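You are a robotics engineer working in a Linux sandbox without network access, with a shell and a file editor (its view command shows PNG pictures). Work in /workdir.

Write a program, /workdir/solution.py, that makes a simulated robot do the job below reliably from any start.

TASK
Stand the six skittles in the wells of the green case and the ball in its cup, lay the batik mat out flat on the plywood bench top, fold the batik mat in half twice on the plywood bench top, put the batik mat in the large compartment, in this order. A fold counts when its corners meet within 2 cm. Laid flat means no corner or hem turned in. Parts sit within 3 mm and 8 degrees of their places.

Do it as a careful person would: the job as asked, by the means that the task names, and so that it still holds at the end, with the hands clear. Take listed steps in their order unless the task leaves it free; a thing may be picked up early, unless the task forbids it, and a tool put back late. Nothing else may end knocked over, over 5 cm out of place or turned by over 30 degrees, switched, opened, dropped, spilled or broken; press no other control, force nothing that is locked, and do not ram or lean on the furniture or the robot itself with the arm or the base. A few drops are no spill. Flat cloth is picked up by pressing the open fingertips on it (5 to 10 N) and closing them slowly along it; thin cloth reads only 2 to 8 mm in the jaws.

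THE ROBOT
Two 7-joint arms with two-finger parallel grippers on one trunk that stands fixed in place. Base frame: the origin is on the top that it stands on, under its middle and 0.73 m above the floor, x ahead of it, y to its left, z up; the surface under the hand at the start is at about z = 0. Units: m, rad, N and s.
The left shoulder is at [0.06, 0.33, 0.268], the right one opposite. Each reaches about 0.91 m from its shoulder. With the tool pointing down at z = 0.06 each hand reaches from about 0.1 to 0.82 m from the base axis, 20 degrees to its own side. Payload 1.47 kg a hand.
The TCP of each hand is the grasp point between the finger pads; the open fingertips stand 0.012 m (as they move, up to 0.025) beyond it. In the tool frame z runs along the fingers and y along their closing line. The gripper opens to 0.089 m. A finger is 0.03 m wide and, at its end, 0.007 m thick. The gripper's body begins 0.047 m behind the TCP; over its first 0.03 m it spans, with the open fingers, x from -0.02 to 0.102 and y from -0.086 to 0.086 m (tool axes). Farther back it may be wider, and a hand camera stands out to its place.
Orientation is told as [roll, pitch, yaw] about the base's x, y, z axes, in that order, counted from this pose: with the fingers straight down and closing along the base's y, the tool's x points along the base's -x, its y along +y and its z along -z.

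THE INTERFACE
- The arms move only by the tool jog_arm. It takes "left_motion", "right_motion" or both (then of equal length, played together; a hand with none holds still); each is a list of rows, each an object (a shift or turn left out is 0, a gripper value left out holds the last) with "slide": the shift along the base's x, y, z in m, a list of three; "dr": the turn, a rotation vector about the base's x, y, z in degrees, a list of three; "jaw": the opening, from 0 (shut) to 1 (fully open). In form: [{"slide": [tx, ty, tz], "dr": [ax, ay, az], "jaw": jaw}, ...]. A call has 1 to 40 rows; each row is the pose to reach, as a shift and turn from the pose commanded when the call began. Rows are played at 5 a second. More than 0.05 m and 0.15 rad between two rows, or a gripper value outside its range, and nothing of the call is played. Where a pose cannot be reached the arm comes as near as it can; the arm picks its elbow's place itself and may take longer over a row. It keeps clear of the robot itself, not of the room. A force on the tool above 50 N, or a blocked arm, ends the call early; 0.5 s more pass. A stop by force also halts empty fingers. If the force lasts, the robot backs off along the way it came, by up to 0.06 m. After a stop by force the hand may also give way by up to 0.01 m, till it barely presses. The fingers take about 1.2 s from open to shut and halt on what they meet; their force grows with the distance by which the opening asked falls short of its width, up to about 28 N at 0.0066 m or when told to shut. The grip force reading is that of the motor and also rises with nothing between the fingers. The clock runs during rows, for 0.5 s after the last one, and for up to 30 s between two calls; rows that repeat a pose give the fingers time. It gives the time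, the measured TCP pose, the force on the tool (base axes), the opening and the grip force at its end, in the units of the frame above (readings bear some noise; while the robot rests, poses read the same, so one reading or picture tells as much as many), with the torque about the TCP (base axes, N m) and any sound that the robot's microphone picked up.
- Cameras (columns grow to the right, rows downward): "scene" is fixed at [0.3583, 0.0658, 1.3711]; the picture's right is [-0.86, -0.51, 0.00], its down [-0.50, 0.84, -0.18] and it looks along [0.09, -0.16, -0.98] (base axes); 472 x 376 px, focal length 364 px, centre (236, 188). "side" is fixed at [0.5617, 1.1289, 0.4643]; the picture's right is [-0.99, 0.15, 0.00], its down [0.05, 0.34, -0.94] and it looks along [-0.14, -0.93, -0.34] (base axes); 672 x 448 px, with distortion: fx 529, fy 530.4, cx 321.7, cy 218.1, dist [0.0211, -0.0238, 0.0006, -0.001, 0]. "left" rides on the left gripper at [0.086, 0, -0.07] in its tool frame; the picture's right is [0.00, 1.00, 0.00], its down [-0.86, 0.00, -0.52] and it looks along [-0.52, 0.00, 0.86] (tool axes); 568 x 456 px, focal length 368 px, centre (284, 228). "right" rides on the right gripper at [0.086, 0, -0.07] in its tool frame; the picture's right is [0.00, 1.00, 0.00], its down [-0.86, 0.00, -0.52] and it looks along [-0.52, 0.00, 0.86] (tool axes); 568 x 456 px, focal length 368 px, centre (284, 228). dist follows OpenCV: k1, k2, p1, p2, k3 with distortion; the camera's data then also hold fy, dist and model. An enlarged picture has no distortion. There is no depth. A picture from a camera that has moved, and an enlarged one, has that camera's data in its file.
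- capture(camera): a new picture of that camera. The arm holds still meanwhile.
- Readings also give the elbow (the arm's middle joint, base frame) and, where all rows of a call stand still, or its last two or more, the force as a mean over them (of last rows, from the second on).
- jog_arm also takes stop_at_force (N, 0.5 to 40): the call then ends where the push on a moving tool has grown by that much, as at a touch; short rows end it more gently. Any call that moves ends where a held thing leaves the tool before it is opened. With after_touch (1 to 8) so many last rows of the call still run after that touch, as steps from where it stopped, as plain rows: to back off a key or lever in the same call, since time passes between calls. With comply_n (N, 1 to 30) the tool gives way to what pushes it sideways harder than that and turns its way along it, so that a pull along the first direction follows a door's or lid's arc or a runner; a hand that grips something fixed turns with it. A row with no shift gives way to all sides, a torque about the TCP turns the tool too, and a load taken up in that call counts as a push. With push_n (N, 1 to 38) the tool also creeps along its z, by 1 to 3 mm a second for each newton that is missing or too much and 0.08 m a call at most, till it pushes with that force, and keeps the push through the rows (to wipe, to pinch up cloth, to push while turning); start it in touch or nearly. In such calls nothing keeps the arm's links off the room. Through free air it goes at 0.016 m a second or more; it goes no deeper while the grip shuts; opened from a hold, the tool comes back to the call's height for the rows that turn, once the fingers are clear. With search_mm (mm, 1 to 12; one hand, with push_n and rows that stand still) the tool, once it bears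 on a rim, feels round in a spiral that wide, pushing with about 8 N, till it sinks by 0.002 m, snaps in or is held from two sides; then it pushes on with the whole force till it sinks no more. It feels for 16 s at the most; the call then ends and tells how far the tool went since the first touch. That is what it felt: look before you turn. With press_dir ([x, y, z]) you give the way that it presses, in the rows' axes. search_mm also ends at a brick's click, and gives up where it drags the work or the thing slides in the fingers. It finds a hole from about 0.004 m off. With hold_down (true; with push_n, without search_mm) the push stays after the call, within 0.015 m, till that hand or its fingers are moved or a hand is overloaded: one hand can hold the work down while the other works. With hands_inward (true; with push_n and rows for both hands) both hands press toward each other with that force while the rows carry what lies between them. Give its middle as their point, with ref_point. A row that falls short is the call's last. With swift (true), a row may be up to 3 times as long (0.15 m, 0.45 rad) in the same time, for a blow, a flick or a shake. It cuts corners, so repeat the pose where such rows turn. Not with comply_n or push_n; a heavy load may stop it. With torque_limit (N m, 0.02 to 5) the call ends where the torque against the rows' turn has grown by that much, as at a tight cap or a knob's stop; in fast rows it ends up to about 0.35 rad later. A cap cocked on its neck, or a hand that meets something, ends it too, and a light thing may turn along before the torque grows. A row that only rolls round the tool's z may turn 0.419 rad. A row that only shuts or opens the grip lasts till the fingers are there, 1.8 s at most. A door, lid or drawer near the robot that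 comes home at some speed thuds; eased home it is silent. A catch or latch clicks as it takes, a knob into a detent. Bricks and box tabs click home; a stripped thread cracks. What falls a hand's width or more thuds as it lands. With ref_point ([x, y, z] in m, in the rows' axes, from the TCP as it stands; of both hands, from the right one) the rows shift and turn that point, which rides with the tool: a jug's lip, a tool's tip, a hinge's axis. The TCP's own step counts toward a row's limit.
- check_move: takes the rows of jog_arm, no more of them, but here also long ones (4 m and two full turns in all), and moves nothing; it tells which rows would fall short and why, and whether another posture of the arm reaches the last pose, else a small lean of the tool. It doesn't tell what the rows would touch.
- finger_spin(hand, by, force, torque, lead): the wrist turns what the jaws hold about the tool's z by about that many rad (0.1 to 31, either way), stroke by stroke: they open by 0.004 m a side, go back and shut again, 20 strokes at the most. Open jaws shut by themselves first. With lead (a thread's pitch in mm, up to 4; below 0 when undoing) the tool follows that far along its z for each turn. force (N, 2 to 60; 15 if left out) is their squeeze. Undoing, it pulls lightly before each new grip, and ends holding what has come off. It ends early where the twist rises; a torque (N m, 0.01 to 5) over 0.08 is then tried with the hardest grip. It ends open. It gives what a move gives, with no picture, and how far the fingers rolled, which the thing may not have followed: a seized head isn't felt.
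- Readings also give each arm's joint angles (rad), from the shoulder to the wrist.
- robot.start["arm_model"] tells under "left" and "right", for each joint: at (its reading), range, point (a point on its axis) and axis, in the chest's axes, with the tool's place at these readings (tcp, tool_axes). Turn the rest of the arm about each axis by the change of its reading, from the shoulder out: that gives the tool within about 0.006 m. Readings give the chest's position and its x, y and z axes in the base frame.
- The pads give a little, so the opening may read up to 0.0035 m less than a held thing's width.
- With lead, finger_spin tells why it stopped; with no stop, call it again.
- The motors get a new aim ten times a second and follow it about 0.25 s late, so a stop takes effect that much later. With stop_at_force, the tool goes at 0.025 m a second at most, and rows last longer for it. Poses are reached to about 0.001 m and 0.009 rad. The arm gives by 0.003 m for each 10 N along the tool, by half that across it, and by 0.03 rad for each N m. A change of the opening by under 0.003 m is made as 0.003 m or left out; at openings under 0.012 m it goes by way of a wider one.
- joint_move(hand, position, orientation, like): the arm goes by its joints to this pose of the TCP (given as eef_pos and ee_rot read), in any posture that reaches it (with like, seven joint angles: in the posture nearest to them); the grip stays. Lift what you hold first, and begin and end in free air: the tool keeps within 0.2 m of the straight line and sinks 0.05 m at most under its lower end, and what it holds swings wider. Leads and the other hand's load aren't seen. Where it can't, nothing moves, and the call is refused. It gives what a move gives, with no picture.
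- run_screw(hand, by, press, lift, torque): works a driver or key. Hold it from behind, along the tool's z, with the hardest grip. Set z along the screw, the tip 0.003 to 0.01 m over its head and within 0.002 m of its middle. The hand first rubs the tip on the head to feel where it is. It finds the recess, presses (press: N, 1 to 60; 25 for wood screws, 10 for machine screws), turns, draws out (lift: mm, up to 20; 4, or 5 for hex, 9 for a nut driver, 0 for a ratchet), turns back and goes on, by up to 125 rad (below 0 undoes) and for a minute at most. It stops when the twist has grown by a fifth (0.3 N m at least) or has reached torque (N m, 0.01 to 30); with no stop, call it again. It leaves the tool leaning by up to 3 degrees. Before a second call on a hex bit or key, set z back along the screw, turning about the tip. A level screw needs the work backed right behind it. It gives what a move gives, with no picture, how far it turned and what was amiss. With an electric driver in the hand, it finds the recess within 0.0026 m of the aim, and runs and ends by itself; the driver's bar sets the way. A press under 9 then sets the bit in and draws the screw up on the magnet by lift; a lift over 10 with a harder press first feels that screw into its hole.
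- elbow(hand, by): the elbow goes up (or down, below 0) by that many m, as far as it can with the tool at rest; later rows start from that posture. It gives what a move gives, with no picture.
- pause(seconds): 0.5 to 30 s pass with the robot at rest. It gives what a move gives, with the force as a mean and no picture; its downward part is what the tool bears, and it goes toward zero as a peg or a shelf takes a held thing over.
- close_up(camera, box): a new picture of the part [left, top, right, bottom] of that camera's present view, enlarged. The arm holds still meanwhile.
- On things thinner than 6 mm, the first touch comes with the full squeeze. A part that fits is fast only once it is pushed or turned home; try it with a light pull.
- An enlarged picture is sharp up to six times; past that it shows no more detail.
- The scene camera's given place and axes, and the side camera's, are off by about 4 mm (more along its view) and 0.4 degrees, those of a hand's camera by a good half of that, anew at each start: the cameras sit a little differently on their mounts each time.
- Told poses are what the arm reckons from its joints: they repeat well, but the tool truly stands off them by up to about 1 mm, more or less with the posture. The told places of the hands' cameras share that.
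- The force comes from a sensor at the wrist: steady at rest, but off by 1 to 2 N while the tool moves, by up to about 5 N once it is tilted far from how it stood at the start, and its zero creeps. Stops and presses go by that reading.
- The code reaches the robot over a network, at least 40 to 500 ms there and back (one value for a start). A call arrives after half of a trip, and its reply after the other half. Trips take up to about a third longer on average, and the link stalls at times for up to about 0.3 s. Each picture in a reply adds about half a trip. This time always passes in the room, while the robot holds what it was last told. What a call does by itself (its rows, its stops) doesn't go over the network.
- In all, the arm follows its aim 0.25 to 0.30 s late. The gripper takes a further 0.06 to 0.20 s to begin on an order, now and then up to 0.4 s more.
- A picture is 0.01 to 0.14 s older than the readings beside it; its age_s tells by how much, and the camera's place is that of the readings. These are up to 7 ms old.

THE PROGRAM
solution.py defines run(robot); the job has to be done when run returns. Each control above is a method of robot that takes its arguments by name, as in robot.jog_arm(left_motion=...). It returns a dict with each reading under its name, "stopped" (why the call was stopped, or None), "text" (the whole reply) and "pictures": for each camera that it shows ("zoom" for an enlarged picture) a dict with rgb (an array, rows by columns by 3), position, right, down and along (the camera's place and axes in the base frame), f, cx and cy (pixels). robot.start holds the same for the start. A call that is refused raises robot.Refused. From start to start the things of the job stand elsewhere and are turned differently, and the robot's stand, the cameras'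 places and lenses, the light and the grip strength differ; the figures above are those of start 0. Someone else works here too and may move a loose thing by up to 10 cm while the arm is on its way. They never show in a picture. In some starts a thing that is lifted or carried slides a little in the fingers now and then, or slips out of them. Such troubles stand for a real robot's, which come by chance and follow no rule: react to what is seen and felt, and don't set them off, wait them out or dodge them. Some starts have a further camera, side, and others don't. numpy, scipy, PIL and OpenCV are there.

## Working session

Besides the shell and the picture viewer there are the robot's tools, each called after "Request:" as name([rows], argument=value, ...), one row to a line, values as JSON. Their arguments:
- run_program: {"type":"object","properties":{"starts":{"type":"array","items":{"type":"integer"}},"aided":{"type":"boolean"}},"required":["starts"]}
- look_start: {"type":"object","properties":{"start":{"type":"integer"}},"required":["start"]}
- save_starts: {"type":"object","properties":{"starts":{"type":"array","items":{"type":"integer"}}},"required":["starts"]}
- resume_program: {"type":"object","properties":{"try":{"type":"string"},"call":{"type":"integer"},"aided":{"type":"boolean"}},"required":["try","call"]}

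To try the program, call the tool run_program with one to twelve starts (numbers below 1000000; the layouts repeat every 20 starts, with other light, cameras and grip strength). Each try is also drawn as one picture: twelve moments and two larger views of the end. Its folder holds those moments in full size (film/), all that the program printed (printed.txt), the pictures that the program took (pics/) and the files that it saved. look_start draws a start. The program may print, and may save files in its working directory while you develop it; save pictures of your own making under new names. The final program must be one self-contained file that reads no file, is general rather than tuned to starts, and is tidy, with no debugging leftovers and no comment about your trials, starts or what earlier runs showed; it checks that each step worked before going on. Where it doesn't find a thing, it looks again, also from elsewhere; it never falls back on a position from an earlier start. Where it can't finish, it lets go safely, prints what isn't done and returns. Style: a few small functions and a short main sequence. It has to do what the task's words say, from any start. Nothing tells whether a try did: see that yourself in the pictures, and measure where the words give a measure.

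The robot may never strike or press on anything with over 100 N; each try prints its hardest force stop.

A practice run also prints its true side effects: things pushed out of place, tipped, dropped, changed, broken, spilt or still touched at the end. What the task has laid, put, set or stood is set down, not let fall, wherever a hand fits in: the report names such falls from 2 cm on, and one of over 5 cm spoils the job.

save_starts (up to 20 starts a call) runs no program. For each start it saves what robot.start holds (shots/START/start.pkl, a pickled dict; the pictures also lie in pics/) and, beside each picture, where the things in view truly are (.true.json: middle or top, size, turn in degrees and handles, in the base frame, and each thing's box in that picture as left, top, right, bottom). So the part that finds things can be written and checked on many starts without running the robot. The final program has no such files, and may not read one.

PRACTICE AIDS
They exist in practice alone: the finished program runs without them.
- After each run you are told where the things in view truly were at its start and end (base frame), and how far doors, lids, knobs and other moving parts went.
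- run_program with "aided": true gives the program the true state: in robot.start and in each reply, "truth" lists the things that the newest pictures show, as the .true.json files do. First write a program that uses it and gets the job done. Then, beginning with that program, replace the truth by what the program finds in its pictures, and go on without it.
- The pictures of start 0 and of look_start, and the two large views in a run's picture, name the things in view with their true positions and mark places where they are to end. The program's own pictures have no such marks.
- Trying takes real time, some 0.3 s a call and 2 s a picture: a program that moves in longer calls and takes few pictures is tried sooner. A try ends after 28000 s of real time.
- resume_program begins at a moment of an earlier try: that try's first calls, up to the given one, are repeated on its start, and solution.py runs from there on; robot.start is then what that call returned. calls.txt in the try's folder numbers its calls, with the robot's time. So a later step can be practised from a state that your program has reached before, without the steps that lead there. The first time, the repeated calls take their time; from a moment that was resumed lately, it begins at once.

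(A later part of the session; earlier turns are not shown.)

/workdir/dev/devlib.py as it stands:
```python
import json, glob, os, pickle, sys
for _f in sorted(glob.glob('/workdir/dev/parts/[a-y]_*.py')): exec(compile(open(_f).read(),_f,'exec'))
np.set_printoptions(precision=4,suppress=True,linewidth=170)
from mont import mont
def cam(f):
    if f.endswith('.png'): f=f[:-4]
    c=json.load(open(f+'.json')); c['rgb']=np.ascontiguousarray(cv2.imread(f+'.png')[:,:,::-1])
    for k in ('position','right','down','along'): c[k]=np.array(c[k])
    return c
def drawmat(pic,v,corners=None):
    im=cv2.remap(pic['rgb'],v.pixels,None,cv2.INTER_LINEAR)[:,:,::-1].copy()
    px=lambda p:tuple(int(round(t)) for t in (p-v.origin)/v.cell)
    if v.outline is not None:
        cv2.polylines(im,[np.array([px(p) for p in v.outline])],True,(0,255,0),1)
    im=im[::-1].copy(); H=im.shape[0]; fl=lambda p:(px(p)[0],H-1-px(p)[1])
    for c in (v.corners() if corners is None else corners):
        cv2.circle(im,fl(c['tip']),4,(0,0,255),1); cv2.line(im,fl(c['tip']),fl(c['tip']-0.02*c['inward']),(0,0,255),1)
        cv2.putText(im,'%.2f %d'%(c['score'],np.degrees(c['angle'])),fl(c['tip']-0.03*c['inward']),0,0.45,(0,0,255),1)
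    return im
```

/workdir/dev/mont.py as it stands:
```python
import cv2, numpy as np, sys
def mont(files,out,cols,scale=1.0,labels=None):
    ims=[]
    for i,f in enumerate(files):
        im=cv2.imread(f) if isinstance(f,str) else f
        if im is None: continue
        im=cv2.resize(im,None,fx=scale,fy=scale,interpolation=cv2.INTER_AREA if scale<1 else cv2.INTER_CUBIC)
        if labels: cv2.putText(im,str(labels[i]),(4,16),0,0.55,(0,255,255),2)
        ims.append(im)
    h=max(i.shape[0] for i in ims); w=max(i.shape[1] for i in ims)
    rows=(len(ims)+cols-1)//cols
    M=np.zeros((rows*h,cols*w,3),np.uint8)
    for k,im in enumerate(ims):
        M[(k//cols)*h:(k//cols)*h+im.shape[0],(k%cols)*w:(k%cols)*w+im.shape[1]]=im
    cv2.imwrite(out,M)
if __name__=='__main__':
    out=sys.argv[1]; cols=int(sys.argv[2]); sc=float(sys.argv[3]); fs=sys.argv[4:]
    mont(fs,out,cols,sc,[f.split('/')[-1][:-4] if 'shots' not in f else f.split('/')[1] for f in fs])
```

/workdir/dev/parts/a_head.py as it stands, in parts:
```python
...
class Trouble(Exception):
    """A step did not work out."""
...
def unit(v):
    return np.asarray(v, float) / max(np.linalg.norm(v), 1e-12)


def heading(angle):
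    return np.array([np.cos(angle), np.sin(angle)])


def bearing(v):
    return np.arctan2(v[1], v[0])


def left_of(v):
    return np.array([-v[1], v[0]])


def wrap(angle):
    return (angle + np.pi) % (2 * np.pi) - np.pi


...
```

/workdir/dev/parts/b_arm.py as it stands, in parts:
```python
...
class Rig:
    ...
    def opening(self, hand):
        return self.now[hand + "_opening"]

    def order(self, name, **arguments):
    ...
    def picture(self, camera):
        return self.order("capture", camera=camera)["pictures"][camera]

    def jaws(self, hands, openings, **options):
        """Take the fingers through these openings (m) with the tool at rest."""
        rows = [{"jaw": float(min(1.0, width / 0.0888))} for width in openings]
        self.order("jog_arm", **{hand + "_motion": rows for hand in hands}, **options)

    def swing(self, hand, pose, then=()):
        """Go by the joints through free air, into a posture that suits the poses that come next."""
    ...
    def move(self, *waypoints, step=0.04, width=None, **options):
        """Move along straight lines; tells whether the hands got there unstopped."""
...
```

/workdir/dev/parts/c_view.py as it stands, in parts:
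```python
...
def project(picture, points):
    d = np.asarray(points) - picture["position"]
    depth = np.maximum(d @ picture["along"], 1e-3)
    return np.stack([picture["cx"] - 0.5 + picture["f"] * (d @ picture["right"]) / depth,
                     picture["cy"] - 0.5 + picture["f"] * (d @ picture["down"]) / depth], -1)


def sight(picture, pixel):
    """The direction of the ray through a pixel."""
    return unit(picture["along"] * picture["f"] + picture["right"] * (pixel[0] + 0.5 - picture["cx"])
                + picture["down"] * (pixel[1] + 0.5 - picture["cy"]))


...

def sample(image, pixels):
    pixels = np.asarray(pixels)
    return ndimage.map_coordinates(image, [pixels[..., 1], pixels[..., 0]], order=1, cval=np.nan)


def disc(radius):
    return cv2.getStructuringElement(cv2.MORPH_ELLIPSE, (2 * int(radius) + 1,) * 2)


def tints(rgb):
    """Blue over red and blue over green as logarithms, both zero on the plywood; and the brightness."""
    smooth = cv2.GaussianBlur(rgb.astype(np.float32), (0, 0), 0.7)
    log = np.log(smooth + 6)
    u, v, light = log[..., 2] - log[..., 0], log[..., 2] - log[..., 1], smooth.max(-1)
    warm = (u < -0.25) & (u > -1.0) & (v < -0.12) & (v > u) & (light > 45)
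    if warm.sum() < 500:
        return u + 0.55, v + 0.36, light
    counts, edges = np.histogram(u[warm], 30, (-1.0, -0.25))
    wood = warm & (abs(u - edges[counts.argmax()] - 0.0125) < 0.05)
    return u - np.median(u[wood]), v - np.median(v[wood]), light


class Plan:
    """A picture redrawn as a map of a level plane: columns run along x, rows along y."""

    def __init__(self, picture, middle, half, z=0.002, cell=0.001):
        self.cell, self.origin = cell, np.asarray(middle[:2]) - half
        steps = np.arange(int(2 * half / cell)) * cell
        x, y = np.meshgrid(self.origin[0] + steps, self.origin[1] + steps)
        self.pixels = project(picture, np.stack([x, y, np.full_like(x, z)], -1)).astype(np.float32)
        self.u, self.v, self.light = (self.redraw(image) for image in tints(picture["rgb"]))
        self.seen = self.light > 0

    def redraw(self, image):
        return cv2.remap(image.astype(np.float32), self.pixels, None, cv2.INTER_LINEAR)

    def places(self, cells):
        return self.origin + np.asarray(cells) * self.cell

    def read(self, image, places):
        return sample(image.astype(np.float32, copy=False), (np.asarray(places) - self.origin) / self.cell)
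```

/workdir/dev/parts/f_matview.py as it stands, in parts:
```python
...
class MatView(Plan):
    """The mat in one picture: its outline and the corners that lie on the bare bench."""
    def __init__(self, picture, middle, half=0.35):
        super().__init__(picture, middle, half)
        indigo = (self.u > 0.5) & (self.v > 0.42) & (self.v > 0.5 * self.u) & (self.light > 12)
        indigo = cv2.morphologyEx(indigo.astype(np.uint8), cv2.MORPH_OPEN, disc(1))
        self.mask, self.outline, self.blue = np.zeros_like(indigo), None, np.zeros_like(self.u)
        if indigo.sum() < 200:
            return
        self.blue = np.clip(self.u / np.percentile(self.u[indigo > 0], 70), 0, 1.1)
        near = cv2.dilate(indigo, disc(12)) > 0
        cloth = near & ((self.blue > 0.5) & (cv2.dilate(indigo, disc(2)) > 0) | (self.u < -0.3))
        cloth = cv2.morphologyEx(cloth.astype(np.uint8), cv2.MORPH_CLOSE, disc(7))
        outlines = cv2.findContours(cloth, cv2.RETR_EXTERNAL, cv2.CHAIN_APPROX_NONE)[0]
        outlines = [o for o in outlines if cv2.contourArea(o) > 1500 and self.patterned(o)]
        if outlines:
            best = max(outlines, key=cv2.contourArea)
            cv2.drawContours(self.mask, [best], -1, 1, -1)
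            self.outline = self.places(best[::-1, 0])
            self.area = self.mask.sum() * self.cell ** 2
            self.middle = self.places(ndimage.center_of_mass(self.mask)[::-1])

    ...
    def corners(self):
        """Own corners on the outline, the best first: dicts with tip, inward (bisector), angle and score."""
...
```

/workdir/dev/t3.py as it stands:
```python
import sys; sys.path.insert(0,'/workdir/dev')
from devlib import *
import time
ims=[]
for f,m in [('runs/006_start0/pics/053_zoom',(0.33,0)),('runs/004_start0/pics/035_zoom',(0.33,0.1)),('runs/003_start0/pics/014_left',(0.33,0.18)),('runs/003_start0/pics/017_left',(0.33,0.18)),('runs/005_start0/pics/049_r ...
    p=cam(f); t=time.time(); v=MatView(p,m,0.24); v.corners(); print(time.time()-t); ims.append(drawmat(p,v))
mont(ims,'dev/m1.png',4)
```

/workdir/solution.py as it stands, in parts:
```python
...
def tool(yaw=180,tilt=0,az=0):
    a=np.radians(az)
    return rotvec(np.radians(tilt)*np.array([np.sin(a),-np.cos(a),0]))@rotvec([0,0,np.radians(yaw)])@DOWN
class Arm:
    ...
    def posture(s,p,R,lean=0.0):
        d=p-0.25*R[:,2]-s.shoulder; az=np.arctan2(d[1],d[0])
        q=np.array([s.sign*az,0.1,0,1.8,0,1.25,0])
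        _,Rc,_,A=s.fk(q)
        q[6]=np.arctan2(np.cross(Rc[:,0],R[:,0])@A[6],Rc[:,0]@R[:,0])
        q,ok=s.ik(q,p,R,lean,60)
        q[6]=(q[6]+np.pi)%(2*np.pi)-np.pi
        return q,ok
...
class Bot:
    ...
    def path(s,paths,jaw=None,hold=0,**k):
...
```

View /workdir/dev/m1.png

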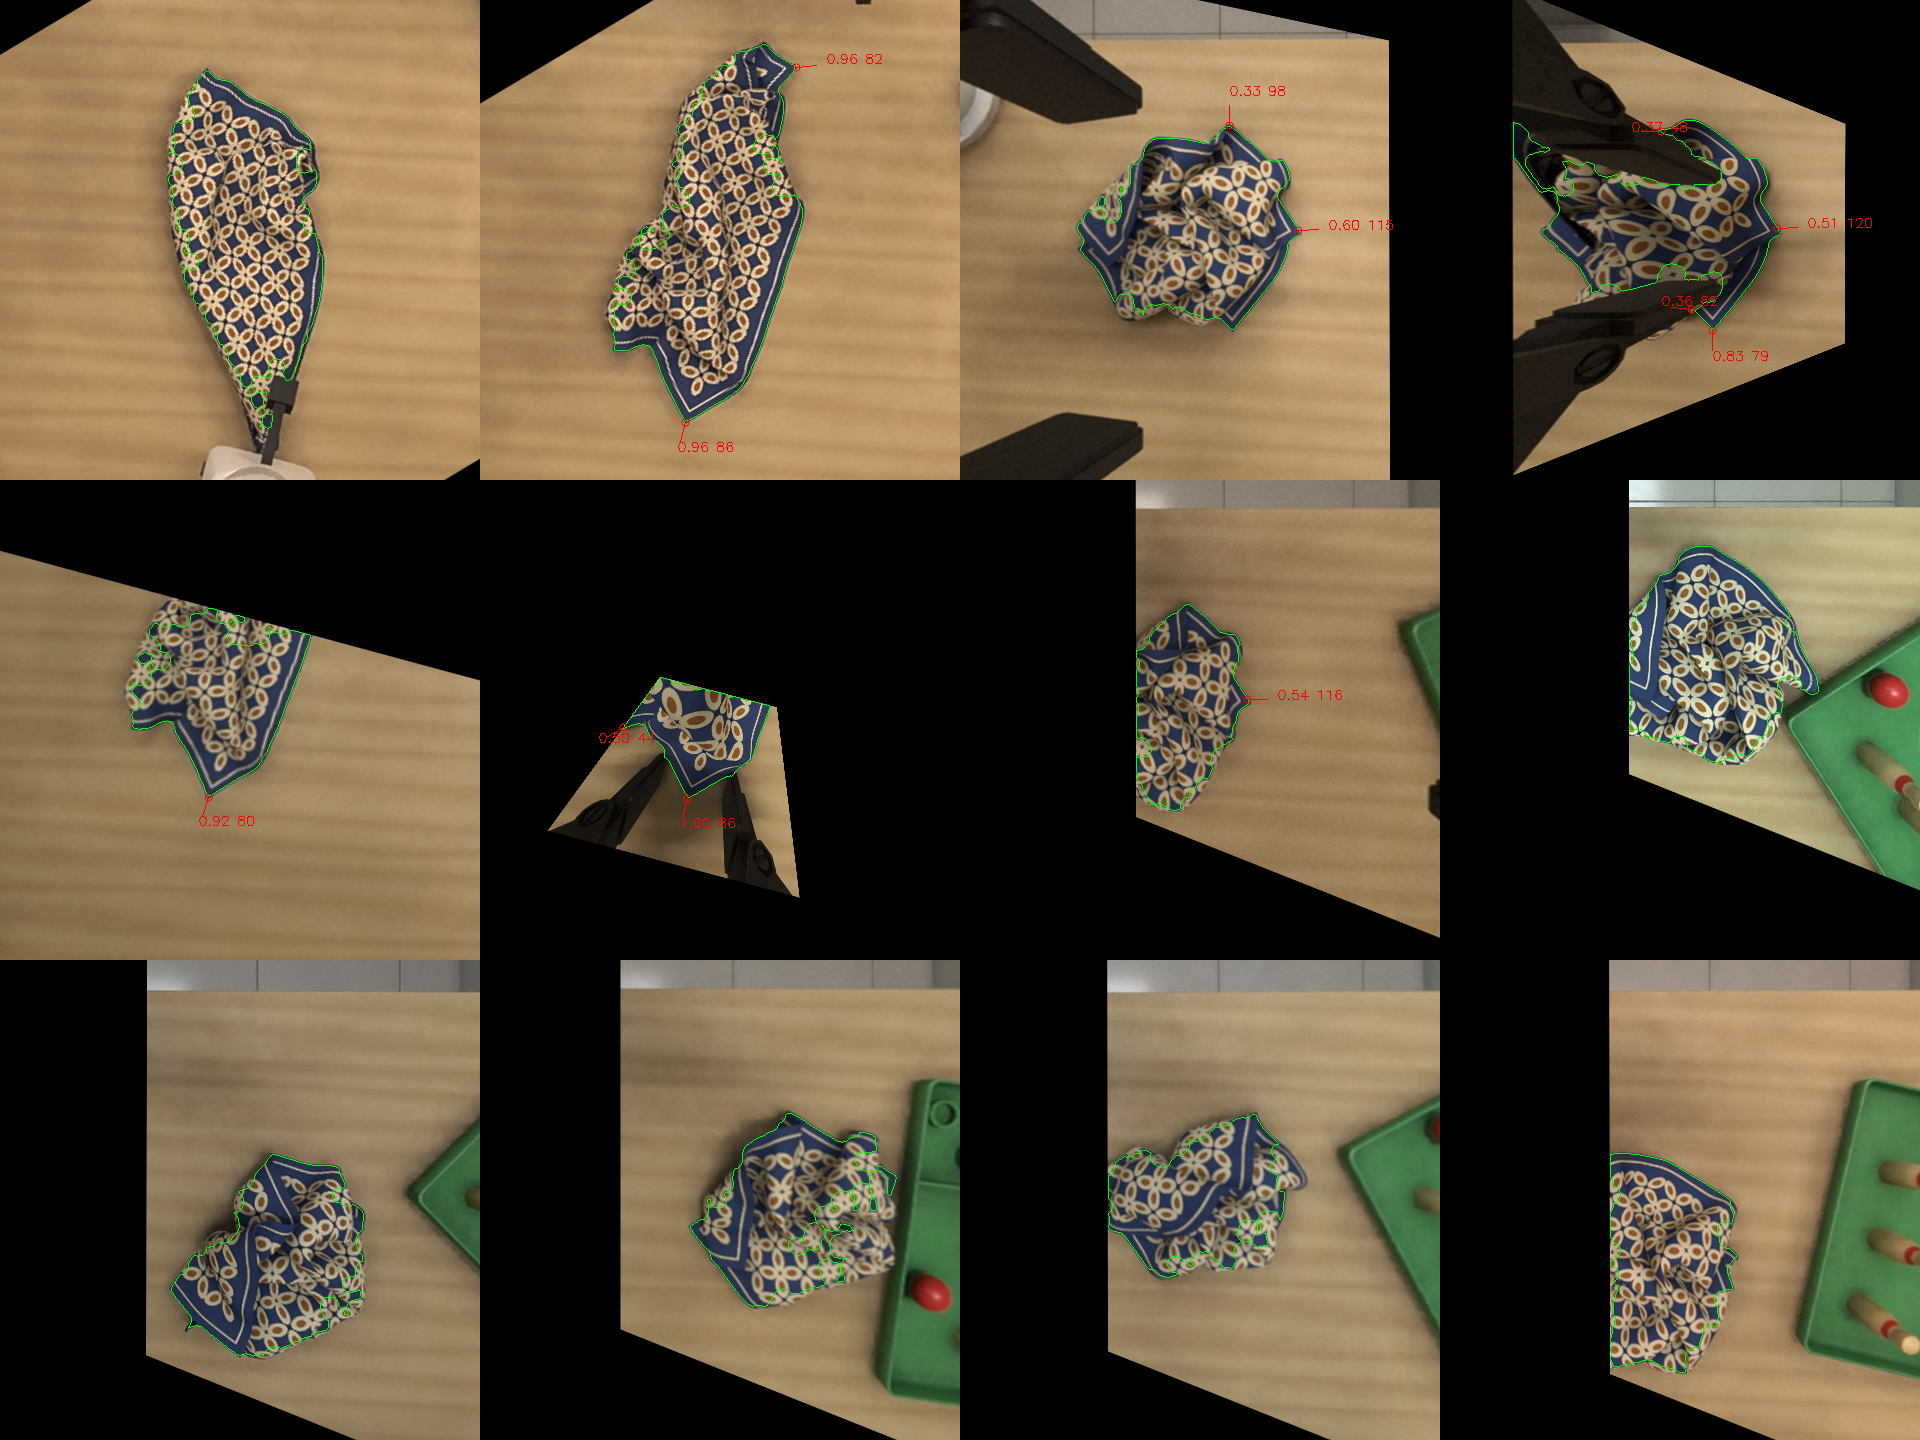

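```bash
cd /workdir; python3 - <<'E'
p='dev/parts/f_matview.py'; s=open(p).read()
old=s[s.index("        near = cv2.dilate(indigo, disc(12)) > 0"):s.index("        outlines = cv2.findContours")]
new='''        green = (self.u > 0.2) & (self.v < 0.3 * self.u)
        printed = (cv2.dilate(indigo, disc(16)) > 0) & (abs(self.u) > 0.12) & ~green & (self.light > 35)
        printed = cv2.erode(cv2.morphologyEx(printed.astype(np.uint8) | indigo, cv2.MORPH_CLOSE, disc(3)), disc(3))
        cloth = (printed > 0) | (self.blue > 0.5) & (cv2.dilate(indigo, disc(2)) > 0)
        cloth = cv2.morphologyEx(cloth.astype(np.uint8), cv2.MORPH_CLOSE, disc(5))
'''
open(p,'w').write(s.replace(old,new))
E
cat > dev/parts/d_bench.py <<'E'

# ---------------------------------------------------------------- the bench

class Bench(Plan):
    """The free part of the bench top, from the scene camera."""

    def __init__(self, rig, picture):
        super().__init__(picture, (0.5, 0.0), 0.7, z=0.005, cell=0.004)
        self.arms = rig.arms
        wood = ((abs(self.u) < 0.12) & (abs(self.v) < 0.1) & (self.light > 30)).astype(np.uint8)
        wood = cv2.morphologyEx(wood, cv2.MORPH_OPEN, disc(3))
        pieces = sorted(cv2.findContours(wood, cv2.RETR_EXTERNAL, cv2.CHAIN_APPROX_SIMPLE)[0], key=cv2.contourArea)
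        free = cv2.fillConvexPoly(np.zeros_like(wood), cv2.convexHull(pieces[-1]), 1)
        coloured = ((self.u > 0.25) & (self.v < 0.33 * self.u) & (self.light > 20)).astype(np.uint8)
        for blob in cv2.findContours(cv2.morphologyEx(coloured, cv2.MORPH_OPEN, disc(2)),
                                     cv2.RETR_EXTERNAL, cv2.CHAIN_APPROX_SIMPLE)[0]:
            cv2.fillConvexPoly(free, cv2.convexHull(blob), 0)
        free[:, :int((0.125 - self.origin[0]) / self.cell)] = 0
        self.room = ndimage.distance_transform_edt(free) * self.cell

    def site(self, cover, grips, angles):
        """The frame (origin, ahead) with most room for the points in cover and easy reach to those in grips."""
        x, y, angle = (g.ravel() for g in np.meshgrid(np.arange(0.2, 0.65, 0.01), np.arange(-0.35, 0.25, 0.01),
                                                      np.radians(angles)))
        origin, ahead = np.c_[x, y], heading(angle).T
        margin = np.full(len(x), 0.06)
        for a, b in cover:
            margin = np.minimum(margin, np.nan_to_num(self.read(self.room, origin + a * ahead + b * left_of(ahead.T).T)) - 0.02)
        for hand, points in grips.items():
            for a, b in points:
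                place = origin + a * ahead + b * left_of(ahead.T).T
                reach = np.linalg.norm(place - self.arms[hand].shoulder[:2], axis=1)
                margin = np.minimum.reduce([margin, reach - 0.25, 0.69 - reach, place[:, 1] - WALL_Y - 0.11])
        best = np.argmax(margin - 0.005 * abs(angle - np.radians(np.mean(angles))))
        log("site", origin[best], np.degrees(angle[best]), "margin", margin[best])
        return Frame(origin[best], ahead[best])


class Frame:
    """A place and a direction on the bench."""

    def __init__(self, origin, ahead):
        self.origin, self.ahead, self.left = np.asarray(origin, float), unit(ahead), left_of(unit(ahead))

    def __call__(self, ahead, left):
        return self.origin + ahead * self.ahead + left * self.left

    def local(self, points):
        return (np.asarray(points) - self.origin) @ np.c_[self.ahead, self.left]

E
cat > dev/parts/g_cloth.py <<'E'

# ---------------------------------------------------------------- handling the mat

LONG, SHORT = 0.40, 0.28
SIDE = {"left": 1, "right": -1}
TOUCH = 0.027                         # height of the TCP when the shut fingertips are on the bench


def other(hand):
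    return "left" if hand == "right" else "right"


def park(rig, hand):
    place = [0.40, 0.40 if hand == "left" else -0.33, 0.42]
    rig.swing(hand, (np.array(place), tool(0.0, 0.5)))


def nearest_axes(rig, hand, place, line_angle, then=()):
    """Upright tool axes with x along a line, the way round that suits the wrist best."""
    outward = rig.arms[hand].outward(place)
    return tool(min((line_angle, line_angle + np.pi), key=lambda a: abs(wrap(a - outward))))


def survey(rig, hand, place, height=0.28):
    """Look down on a place with a hand's camera."""
    arm = rig.arms[hand]
    outward = arm.outward(place)
    for lean, back in ((0.35, 0.04), (0.0, 0.03), (0.0, -0.04), (0.7, 0.1), (-0.3, -0.1)):
        pose = (at(place - back * heading(outward), height), tool(outward, lean, outward))
        if arm.posture(pose) is not None:
            rig.swing(hand, pose)
            break
    return MatView(rig.picture(hand), place)


def pinch(rig, grips, width=0.062, force=7):
    """Pinch up the cloth at {hand: (place, axes)}; tells which hands hold it."""
    for hand, (place, axes) in grips.items():
        rig.swing(hand, (at(place, 0.11), axes), [(at(place, 0.02), axes)])
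    rig.move({hand: (at(place, 0.04), axes) for hand, (place, axes) in grips.items()},
             {hand: (at(place, 0.026), axes) for hand, (place, axes) in grips.items()}, step=0.025, width=width)
    rig.jaws(grips, [width] * 3, push_n=force)
    rig.jaws(grips, [*np.linspace(width, 0, 9)[1:], 0], push_n=force)
    return [hand for hand in grips if rig.opening(hand) > 0.001]


def let_go(rig, hands, width=0.05):
    rig.jaws(hands, [width])
    rig.move({hand: (at(rig.pose(hand)[0], 0.12), None) for hand in hands}, step=0.03)


def take_corner(rig, hand, corner):
    for inset in (0.022, 0.03, 0.038):
        place = corner["tip"] + inset * corner["inward"]
        axes = nearest_axes(rig, hand, place, bearing(corner["inward"]))
        if pinch(rig, {hand: (place, axes)}):
            return np.sign(axes[:2, 0] @ corner["inward"])
        let_go(rig, [hand])
    raise Trouble("a corner of the mat could not be pinched")


def trail(rig, bench, hand):
    """Let the mat hang from one hand and draw it out along the bench; gives the frame at the hand."""
    s = SIDE[hand]
    cover = [(a * w, s * (0.24 - t)) for t, w in ((0, 0.03), (0.15, 0.07), (0.3, 0.1), (0.48, 0.06)) for a in (-1, 1)]
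    lane = bench.site(cover, {hand: [(0, s * 0.24), (0, -s * 0.2)], other(hand): [(0, -s * 0.17)]}, range(-20, 31, 5))
    here, axes = rig.pose(hand)
    start, end = lane(0, -s * 0.24), lane(0, s * 0.24)
    arm = rig.arms[hand]
    high = (at(start, 0.51), tool(arm.outward(start), 0.8, arm.outward(start)))
    rig.move({hand: (at(here, 0.16), None)}, step=0.04)
    rig.move({hand: (at(lane(0, 0), 0.48), tool(arm.outward(lane(0, 0)), 0.4, arm.outward(lane(0, 0))))}, {hand: high},
             {hand: (at(lane(0, s * 0.05), 0.26), tool(arm.outward(lane(0, 0))))}, {hand: (at(end, 0.10), tool(arm.outward(end)))})
    return Frame(end, lane(0, -s) - lane.origin)

E
cat > dev/parts/z_dev.py <<'E'

# ================================================================ DEV
import pickle, os
np.set_printoptions(precision=3, suppress=True, linewidth=170)
DEV = {"n": 0, "truth": None, "rig": None}
def log(*a): print("  ", *a)
_order = Rig.order
def _dev_order(self, name, **k):
    DEV["n"] += 1
    r = _order(self, name, **k)
    if r.get("truth"): DEV["truth"] = r["truth"]
    if "left_eef_pos" in r:
        hs = [h for h in HANDS if h + "_motion" in k or k.get("hand") == h]
        extra = [l for l in r["text"].split("\n") if not l.startswith(("left_", "right_", "chest", "clock", "left joints", "right joints", "truth", "hardest", "stops so"))]
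        print(f"#{DEV['n']} t{r['clock']} {name[:5]}", *[f"{h[0].upper()} {np.round(r[h+'_eef_pos'],3)} r{np.degrees(r[h+'_ee_rot']).round().astype(int)} F{r[h+'_ft_force']} o{r[h+'_opening']*1000:.1f} q{np.round(r[h+'_joint angles'],1)}" for h in hs], *extra)
    elif r.get("pictures"): print(f"#{DEV['n']} pic {k}")
    return r
Rig.order = _dev_order
def dev_rig(robot, start=None):
    if "arm_model" not in robot.start:
        base = pickle.load(open(f"/workdir/shots/{start or int(os.getcwd().split('start')[-1]) % 20}/start.pkl", "rb"))
        robot.start.setdefault("arm_model", base["arm_model"]); robot.start.setdefault("chest position", base["chest position"])
        robot.start.setdefault("pictures", {}).setdefault("scene", robot.capture(camera="scene")["pictures"]["scene"])
        if "left_eef_pos" not in robot.start: robot.start.update({k: v for k, v in robot.pause(seconds=0.5).items() if k != "pictures"})
    DEV["truth"] = robot.start.get("truth")
    return Rig(robot)
def true_mat(tag=""):
    for t in DEV["truth"] or []:
        if "mat" in t["name"]:
            print("   MAT", tag, t["own_corners"], "open", t["lies_open"], "top", t["top_z"], {k: v for k, v in t.items() if k not in ("name", "own_corners", "lies_open", "top_z", "corners", "centre", "box")}); return np.array(t["own_corners"])
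def show(view, tag=""):
    cs = view.corners()
    log(tag, "area %.4f" % getattr(view, "area", 0), [(c["tip"].round(3).tolist(), round(np.degrees(bearing(c["inward"]))), round(np.degrees(c["angle"])), round(c["score"], 2)) for c in cs]); true_mat()
    return cs
def zoom(rig, cam, p, r):
    c = rig.scene if cam == "scene" else DEV.setdefault("side", None) or rig.picture("side")
    if cam == "side": DEV["side"] = c
    (u, v), w = project(c, np.array(p, float)), c["f"] * r / ((np.array(p) - c["position"]) @ c["along"])
    H, W = c["rgb"].shape[:2]
    return rig.order("close_up", camera=cam, box=[int(max(0, u - w * W / H)), int(max(0, v - w)), int(min(W, u + w * W / H)), int(min(H, v + w))])["pictures"]["zoom"]
E
cat > dev/mk.sh <<'E'
#!/bin/bash
# mk.sh main.py : solution = parts + dev hooks + given main
cd /workdir; cat dev/parts/[a-y]_*.py dev/parts/z_dev.py "$1" > solution.py; python3 -c "import ast;ast.parse(open('solution.py').read())"; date
E
chmod +x dev/mk.sh; cat >> dev/devlib.py <<'E'
def log(*a): print("  ",*a)
class FakeRig:
    def __init__(s,start): s.arms={h:Arm(start,h) for h in HANDS}; s.scene=start['pictures']['scene']
def start(n): return pickle.load(open(f'/workdir/shots/{n}/start.pkl','rb'))
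E
cat > dev/t4.py <<'E'
import sys; sys.path.insert(0,'/workdir/dev')
from devlib import *
ims=[]
for n in range(20):
    st=start(n); rig=FakeRig(st); b=Bench(rig,rig.scene)
    im=cv2.remap(rig.scene['rgb'],b.pixels,None,cv2.INTER_LINEAR)[:,:,::-1].copy()
    cv2.drawContours(im,cv2.findContours((b.room>0).astype(np.uint8),cv2.RETR_LIST,cv2.CHAIN_APPROX_NONE)[0],-1,(0,0,255),1)
    ims.append(im[::-1].copy())
    for hand in HANDS:
        s=SIDE[hand]
        cover = [(a * w, s * (0.24 - t)) for t, w in ((0, 0.03), (0.15, 0.07), (0.3, 0.1), (0.48, 0.06)) for a in (-1, 1)]
        lane = b.site(cover, {hand: [(0, s * 0.24), (0, -s * 0.2)], other(hand): [(0, -s * 0.17)]}, range(-20, 31, 5))
mont(ims,'dev/m1.png',5)
E
python3 dev/t3.py >/dev/null; cp dev/m1.png dev/m2.png; python3 dev/t4.py | head -24
```

```text
   site [0.38 0.  ] 5.0 margin 0.06
   site [ 0.35 -0.05] 5.0 margin 0.06
   site [0.32 0.07] -14.999999999999998 margin 0.0573892779648304
   site [ 0.33 -0.06] 14.999999999999998 margin 0.06
   site [0.38 0.  ] 5.0 margin 0.06
   site [ 0.35 -0.05] 5.0 margin 0.06
   site [ 0.28 -0.13] 5.0 margin -0.019999999552965164
   site [ 0.27 -0.13] 5.0 margin -0.019999999552965164
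   site [0.38 0.  ] 5.0 margin 0.06
   site [ 0.35 -0.05] 5.0 margin 0.06
   site [0.38 0.  ] 5.0 margin 0.06
   site [ 0.35 -0.05] 5.0 margin 0.06
   site [ 0.35 -0.02] 0.0 margin 0.06
   site [ 0.35 -0.05] 5.0 margin 0.06
   site [0.38 0.  ] 5.0 margin 0.06
   site [ 0.35 -0.05] 5.0 margin 0.06
   site [0.38 0.  ] 5.0 margin 0.06
   site [ 0.35 -0.05] 5.0 margin 0.06
   site [0.38 0.  ] 5.0 margin 0.06
   site [ 0.35 -0.05] 5.0 margin 0.06
   site [ 0.35 -0.02] 0.0 margin 0.06
   site [ 0.34 -0.01] 5.0 margin 0.06
   site [0.38 0.  ] 5.0 margin 0.06
   site [ 0.35 -0.05] 5.0 margin 0.06
```

View /workdir/dev/m1.png

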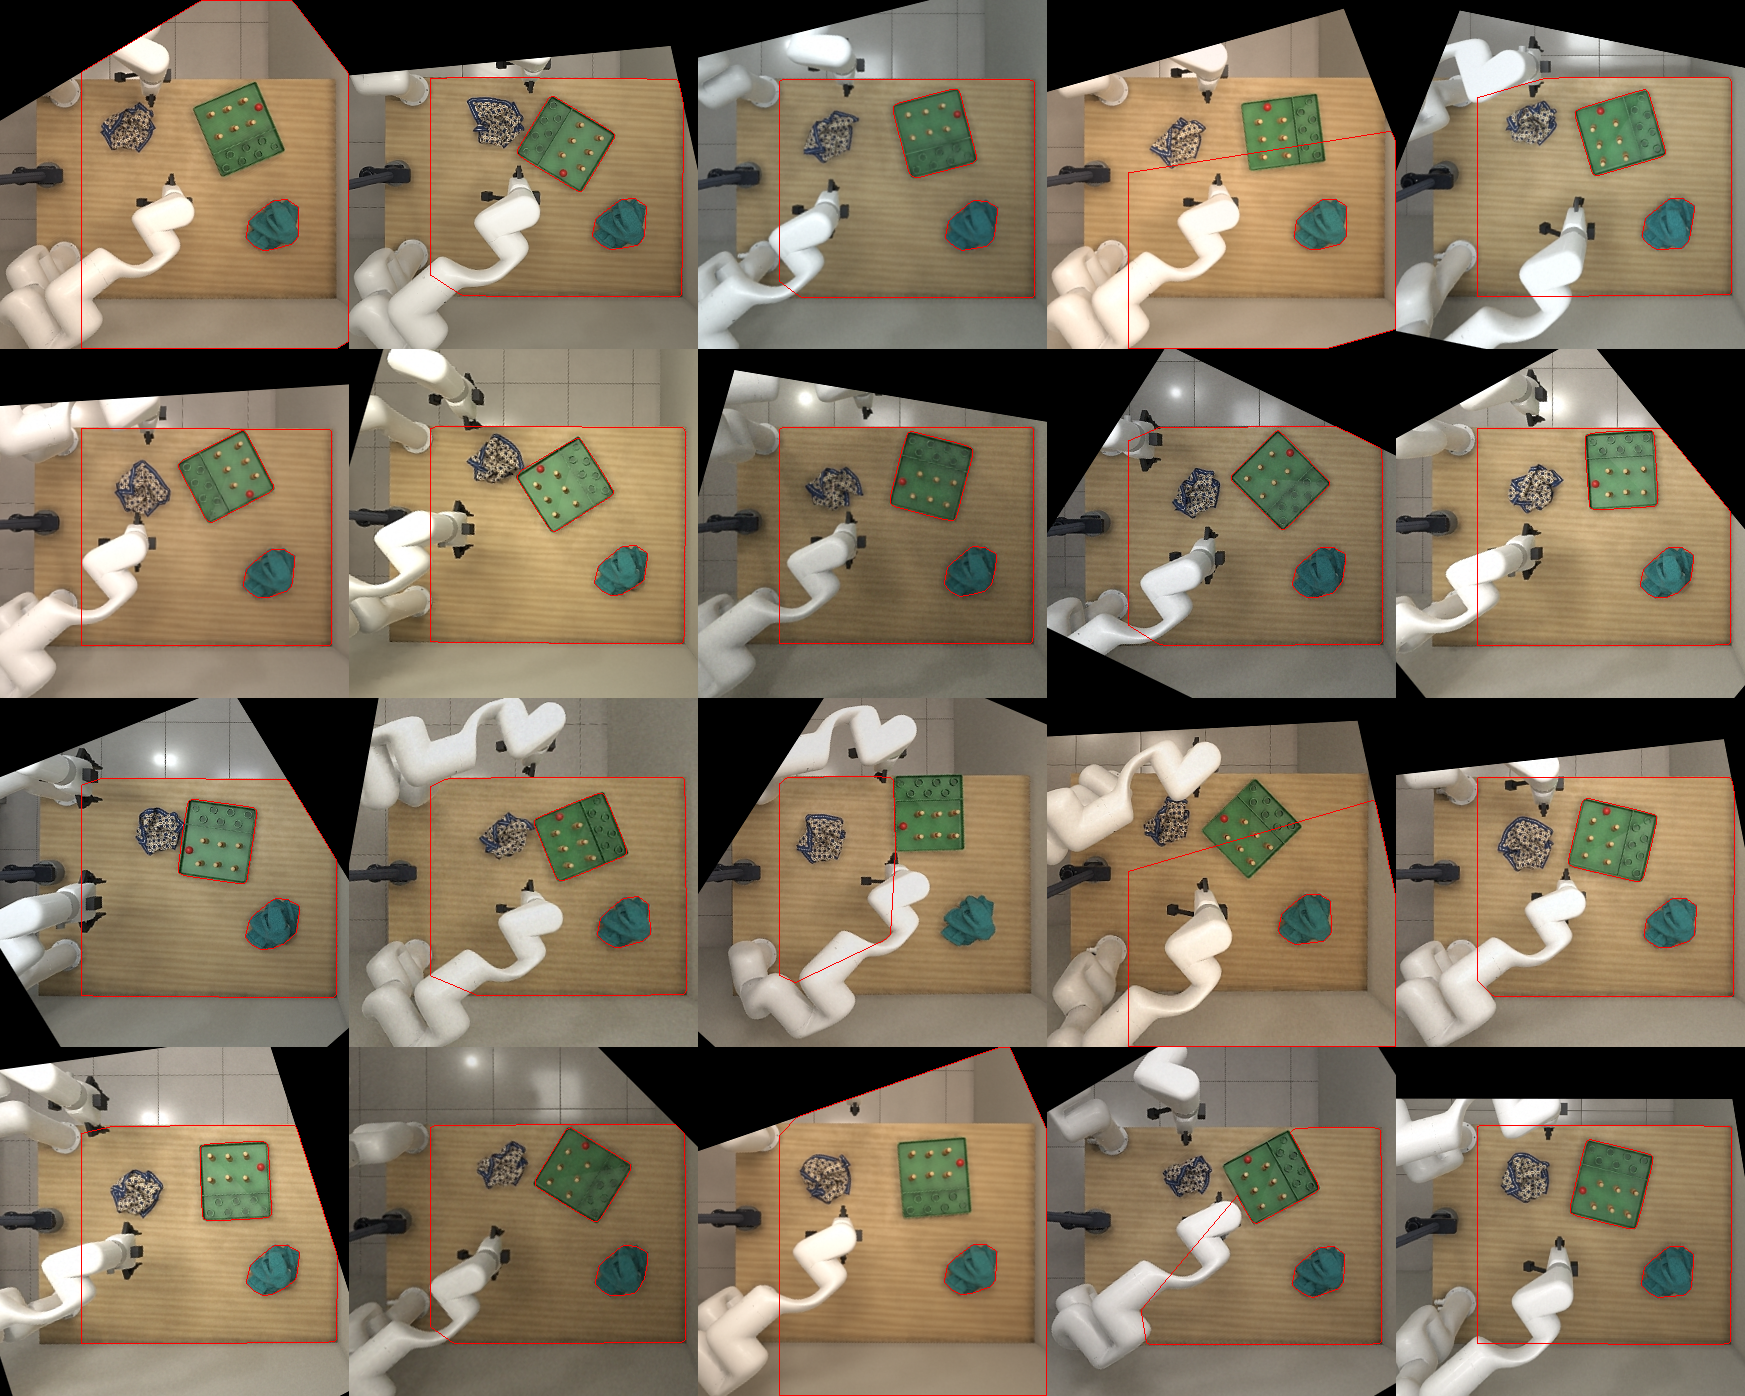

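```bash
cd /workdir; python3 - <<'E'
p='dev/parts/c_view.py'; s=open(p).read()
old=s[s.index("def tints(rgb):"):s.index("class Plan:")]
new='''def tints(picture):
    """Blue over red and blue over green as logarithms, both zero on the plywood; and the brightness."""
    smooth = cv2.GaussianBlur(picture["rgb"].astype(np.float32), (0, 0), 0.7)
    log = np.log(smooth + 6)
    u, v, light = log[..., 2] - log[..., 0], log[..., 2] - log[..., 1], smooth.max(-1)
    rows, columns = np.indices(u.shape)
    x, y = np.moveaxis(on_level(picture, np.stack([columns, rows], -1), 0.0), -1, 0)
    warm = (x > 0.1) & (x < 1.0) & (abs(y) < 0.35) & (u < -0.2) & (u > -1.1) & (v < -0.1) & (v > u) & (light > 45)
    if warm.sum() < 500:
        return u + 0.55, v + 0.36, light
    counts, edges = np.histogram(u[warm], 36, (-1.1, -0.2))
    wood = warm & (abs(u - edges[counts.argmax()] - 0.0125) < 0.05)
    return u - np.median(u[wood]), v - np.median(v[wood]), light


'''
s=s.replace(old,new).replace('tints(picture["rgb"])','tints(picture)')
old=s[s.index("def sight("):s.index("def sample(")]
new='''def sight(picture, pixels):
    """The rays through pixels, not of unit length."""
    pixels = np.asarray(pixels, float) + 0.5 - (picture["cx"], picture["cy"])
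    return picture["along"] + (pixels[..., :1] * picture["right"] + pixels[..., 1:] * picture["down"]) / picture["f"]


def on_level(picture, pixels, z):
    rays = sight(picture, pixels)
    return picture["position"][:2] + rays[..., :2] * (z - picture["position"][2]) / np.minimum(rays[..., 2:], -1e-3)


'''
open(p,'w').write(s.replace(old,new))
p='dev/parts/d_bench.py'; s=open(p).read()
old=s[s.index("        wood = ((abs"):s.index("        coloured =")]
new='''        wood = ((abs(self.u) < 0.12) & (abs(self.v) < 0.1) & (self.light > 30)).astype(np.uint8)
        wood = cv2.morphologyEx(wood, cv2.MORPH_OPEN, disc(5))
        x, y = np.moveaxis(self.places(np.indices(wood.shape)[::-1].transpose(1, 2, 0)), -1, 0)
        free = cv2.fillConvexPoly(np.zeros_like(wood), cv2.convexHull(cv2.findNonZero(wood)), 1)
        free &= (x > 0.125) & (y > WALL_Y) & (y < rig.arms["left"].shoulder[1] + 0.04)
'''
s=s.replace(old,new).replace("        free[:, :int((0.125 - self.origin[0]) / self.cell)] = 0\n","")
open(p,'w').write(s)
E
python3 dev/t4.py | grep -c "margin 0.0[56]"
cat > dev/main_unfold.py <<'E'
def run(robot):
    rig = dev_rig(robot)
    bench = Bench(rig, rig.scene)
    park(rig, "right")
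    view = MatView(rig.scene, (0.4, 0.0), 0.45)
    view = survey(rig, "left", view.middle); cs = show(view, "heap")
    room = bench.read(bench.room, view.outline)
    hem = ndimage.uniform_filter1d(view.read(cv2.blur(view.blue, (9, 9)), view.outline), 15)
    far = np.linalg.norm(view.outline - view.middle, axis=1)
    reach = np.linalg.norm(view.outline - rig.arms["left"].shoulder[:2], axis=1)
    i = np.argmax(far + 0.03 * hem - (room < 0.06) - (reach < 0.27))
    take_corner(rig, "left", {"tip": view.outline[i], "inward": unit(view.middle - view.outline[i])})
    holder = "left"
    for k in range(2):
        lane = trail(rig, bench, holder)
        free = other(holder)
        view = survey(rig, free, lane(0.36, 0), 0.2); cs = show(view, "tail")
        rig.picture("side")
        tail = view.outline[np.argmax(lane.local(view.outline)[:, 0])]
        cs = [c for c in cs if gap(c["tip"], tail) < 0.05]
        corner = cs[0] if cs else {"tip": tail, "inward": -lane.ahead}
        take_corner(rig, free, corner)
        if k == 0:
            rig.move({holder: (at(rig.pose(holder)[0], 0.035), None)})
            let_go(rig, [holder]); park(rig, holder)
            holder = free
    f = bench.site([(-0.06, s * 0.22) for s in (1, -1)] + [(0.2, s * 0.1) for s in (1, -1)] + [(0.08, s * 0.18) for s in (1, -1)],
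                   {h: [(-0.06, SIDE[h] * 0.21), (0.12, SIDE[h] * 0.08)] for h in HANDS}, range(0, 45, 5))
    def both(a, w, z): return {h: (at(f(a, SIDE[h] * w), z), tool(bearing(f.ahead) - SIDE[h] * 0.9)) for h in HANDS}
    rig.move({h: (at(rig.pose(h)[0], 0.2), None) for h in HANDS})
    rig.move(both(0.2, 0.2, 0.32), both(0.2, 0.21, 0.32))
    rig.picture("side"); true_mat("diag hang")
    rig.move(both(0.2, 0.21, 0.27), both(-0.06, 0.21, 0.08), step=0.03)
    rig.picture("side"); zoom(rig, "scene", at(f(0.05, 0), 0), 0.3); true_mat("diag laid")
E
dev/mk.sh dev/main_unfold.py
```

```text
40
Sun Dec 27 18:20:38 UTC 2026
```

Request:
run_program(starts=[1,2,3], aided=true)

```text
start 1: the program crashed; ended at 4 s after 1 calls; force stops 0; side effects: none; picture: runs/007_start1/film.png
truly, at the start (base frame, m): green game case middle [0.67, 0.118, 0.012], turned -121.0 degrees; red ball middle [0.659, 0.002, 0.02], turned -121.0 degrees; wooden skittle middle [0.721, 0.193, 0.041], turned -121.0 degrees; wooden skittle middle [0.69, 0.132, 0.041], turned -121.0 degrees; wooden skittle middle [0.651, 0.076, 0.041], turned -121.0 degrees; wooden skittle middle [0.795, 0.142, 0.041], turned -121.0 degrees; wooden skittle middle [0.756, 0.086, 0.041], turned -121.0 degrees; wooden skittle middle [0.725, 0.025, 0.041], turned -121.0 degrees; batik mat middle [0.402, 0.193, 0.02], its own corners [[0.424, 0.097, 0.001], [0.299, 0.166, 0.007], [0.273, 0.288, 0.001], [0.489, 0.212, 0.003]], 28% lying open; plywood bench top top [0.546, -0.058, 0.0], turned -180.0 degrees; large compartment top [0.712, 0.093, 0.004], turned -121.0 degrees
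truly, at the end (base frame, m): green game case middle [0.67, 0.118, 0.012], turned -121.0 degrees; red ball middle [0.659, 0.002, 0.02], turned -121.0 degrees; wooden skittle middle [0.721, 0.193, 0.041], turned -121.0 degrees; wooden skittle middle [0.69, 0.132, 0.041], turned -121.0 degrees; wooden skittle middle [0.651, 0.076, 0.041], turned -121.0 degrees; wooden skittle middle [0.795, 0.142, 0.041], turned -121.0 degrees; wooden skittle middle [0.756, 0.086, 0.041], turned -121.0 degrees; wooden skittle middle [0.725, 0.025, 0.041], turned -121.0 degrees; batik mat middle [0.402, 0.193, 0.02], its own corners [[0.424, 0.097, 0.001], [0.299, 0.166, 0.007], [0.273, 0.288, 0.001], [0.489, 0.212, 0.003]], 28% lying open; plywood bench top top [0.546, -0.058, 0.0], turned -180.0 degrees; large compartment top [0.712, 0.093, 0.004], turned -121.0 degrees
#1 t3.4 joint R [ 0.4  -0.33  0.42] r[  0  29 180] F[-0.3, -0.3, 0.3] o88.7 q[-0.3 -0.9  0.2  2.3  0.3  1.2 -0.2]
Traceback (most recent call last):
  File "solution.py", line 526, in run
    view = survey(rig, "left", view.middle); cs = show(view, "heap")
                               ^^^^^^^^^^^
AttributeError: 'MatView' object has no attribute 'middle'

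start 2: the program crashed; ended at 3 s after 1 calls; force stops 0; side effects: none; picture: runs/007_start2/film.png
truly, at the start (base frame, m): green game case middle [0.739, 0.164, 0.012], turned 15.0 degrees; red ball middle [0.828, 0.239, 0.02], turned 15.0 degrees; wooden skittle middle [0.651, 0.146, 0.041], turned 15.0 degrees; wooden skittle middle [0.715, 0.168, 0.041], turned 15.0 degrees; wooden skittle middle [0.782, 0.181, 0.041], turned 15.0 degrees; wooden skittle middle [0.633, 0.235, 0.041], turned 15.0 degrees; wooden skittle middle [0.7, 0.247, 0.041], turned 15.0 degrees; wooden skittle middle [0.764, 0.269, 0.041], turned 15.0 degrees; batik mat middle [0.324, 0.147, 0.021], its own corners [[0.401, 0.094, 0.001], [0.233, 0.108, 0.004], [0.307, 0.098, 0.045], [0.437, 0.228, 0.001]], 24% lying open; plywood bench top top [0.546, -0.058, 0.0], turned -180.0 degrees; large compartment top [0.727, 0.211, 0.004], turned 15.0 degrees
truly, at the end (base frame, m): green game case middle [0.739, 0.164, 0.012], turned 15.0 degrees; red ball middle [0.828, 0.239, 0.02], turned 15.0 degrees; wooden skittle middle [0.651, 0.146, 0.041], turned 15.0 degrees; wooden skittle middle [0.715, 0.168, 0.041], turned 15.0 degrees; wooden skittle middle [0.782, 0.181, 0.041], turned 15.0 degrees; wooden skittle middle [0.633, 0.235, 0.041], turned 15.0 degrees; wooden skittle middle [0.7, 0.247, 0.041], turned 15.0 degrees; wooden skittle middle [0.764, 0.269, 0.041], turned 15.0 degrees; batik mat middle [0.324, 0.147, 0.021], its own corners [[0.401, 0.094, 0.001], [0.233, 0.108, 0.004], [0.307, 0.098, 0.045], [0.437, 0.228, 0.001]], 24% lying open; plywood bench top top [0.546, -0.058, 0.0], turned -180.0 degrees; large compartment top [0.727, 0.211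, 0.004], turned 15.0 degrees
#1 t3.4 joint R [ 0.4  -0.33  0.42] r[  0  29 180] F[0.2, 0.1, 0.8] o88.8 q[-0.3 -0.9  0.2  2.3  0.3  1.2 -0.2]
Traceback (most recent call last):
  File "solution.py", line 526, in run
    view = survey(rig, "left", view.middle); cs = show(view, "heap")
                               ^^^^^^^^^^^
AttributeError: 'MatView' object has no attribute 'middle'

start 3: the program crashed; ended at 4 s after 1 calls; force stops 0; side effects: none; picture: runs/007_start3/film.png
truly, at the start (base frame, m): green game case middle [0.736, 0.163, 0.012], turned 98.0 degrees; red ball middle [0.673, 0.261, 0.02], turned 98.0 degrees; wooden skittle middle [0.743, 0.073, 0.041], turned 98.0 degrees; wooden skittle middle [0.729, 0.14, 0.041], turned 98.0 degrees; wooden skittle middle [0.725, 0.208, 0.041], turned 98.0 degrees; wooden skittle middle [0.653, 0.067, 0.041], turned 98.0 degrees; wooden skittle middle [0.649, 0.135, 0.041], turned 98.0 degrees; wooden skittle middle [0.635, 0.201, 0.041], turned 98.0 degrees; batik mat middle [0.325, 0.119, 0.024], its own corners [[0.391, 0.056, 0.001], [0.235, 0.086, 0.001], [0.296, 0.063, 0.032], [0.433, 0.178, 0.001]], 22% lying open; plywood bench top top [0.546, -0.058, 0.0], turned -180.0 degrees; large compartment top [0.688, 0.157, 0.004], turned 98.0 degrees
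truly, at the end (base frame, m): green game case middle [0.736, 0.163, 0.012], turned 98.0 degrees; red ball middle [0.673, 0.261, 0.02], turned 98.0 degrees; wooden skittle middle [0.743, 0.073, 0.041], turned 98.0 degrees; wooden skittle middle [0.729, 0.14, 0.041], turned 98.0 degrees; wooden skittle middle [0.725, 0.208, 0.041], turned 98.0 degrees; wooden skittle middle [0.653, 0.067, 0.041], turned 98.0 degrees; wooden skittle middle [0.649, 0.135, 0.041], turned 98.0 degrees; wooden skittle middle [0.635, 0.201, 0.041], turned 98.0 degrees; batik mat middle [0.325, 0.119, 0.024], its own corners [[0.391, 0.056, 0.001], [0.235, 0.086, 0.001], [0.296, 0.063, 0.032], [0.433, 0.178, 0.001]], 22% lying open; plywood bench top top [0.546, -0.058, 0.0], turned -180.0 degrees; large compartment top [0.688, 0.157, 0.004], turned 98.0 degrees
#1 t3.5 joint R [ 0.4  -0.33  0.42] r[  0  29 180] F[-0.2, 0.0, 0.2] o88.8 q[-0.4 -0.9  0.2  2.3  0.3  1.2 -0.2]
Traceback (most recent call last):
  File "solution.py", line 526, in run
    view = survey(rig, "left", view.middle); cs = show(view, "heap")
                               ^^^^^^^^^^^
AttributeError: 'MatView' object has no attribute 'middle'
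```

```bash
cd /workdir; ls runs; for R in $(ls -d runs/* | tail -3); do echo $R; cut -c1-260 $R/printed.txt; done
```

```text
002_start0
003_start0
004_start0
005_start0
006_start0
007_start1
007_start2
007_start3
runs/007_start1
#1 t3.4 joint R [ 0.4  -0.33  0.42] r[  0  29 180] F[-0.3, -0.3, 0.3] o88.7 q[-0.3 -0.9  0.2  2.3  0.3  1.2 -0.2]
Traceback (most recent call last):
  File "solution.py", line 526, in run
    view = survey(rig, "left", view.middle); cs = show(view, "heap")
                               ^^^^^^^^^^^
AttributeError: 'MatView' object has no attribute 'middle'
runs/007_start2
#1 t3.4 joint R [ 0.4  -0.33  0.42] r[  0  29 180] F[0.2, 0.1, 0.8] o88.8 q[-0.3 -0.9  0.2  2.3  0.3  1.2 -0.2]
Traceback (most recent call last):
  File "solution.py", line 526, in run
    view = survey(rig, "left", view.middle); cs = show(view, "heap")
                               ^^^^^^^^^^^
AttributeError: 'MatView' object has no attribute 'middle'
runs/007_start3
#1 t3.5 joint R [ 0.4  -0.33  0.42] r[  0  29 180] F[-0.2, 0.0, 0.2] o88.8 q[-0.4 -0.9  0.2  2.3  0.3  1.2 -0.2]
Traceback (most recent call last):
  File "solution.py", line 526, in run
    view = survey(rig, "left", view.middle); cs = show(view, "heap")
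                               ^^^^^^^^^^^
AttributeError: 'MatView' object has no attribute 'middle'
```

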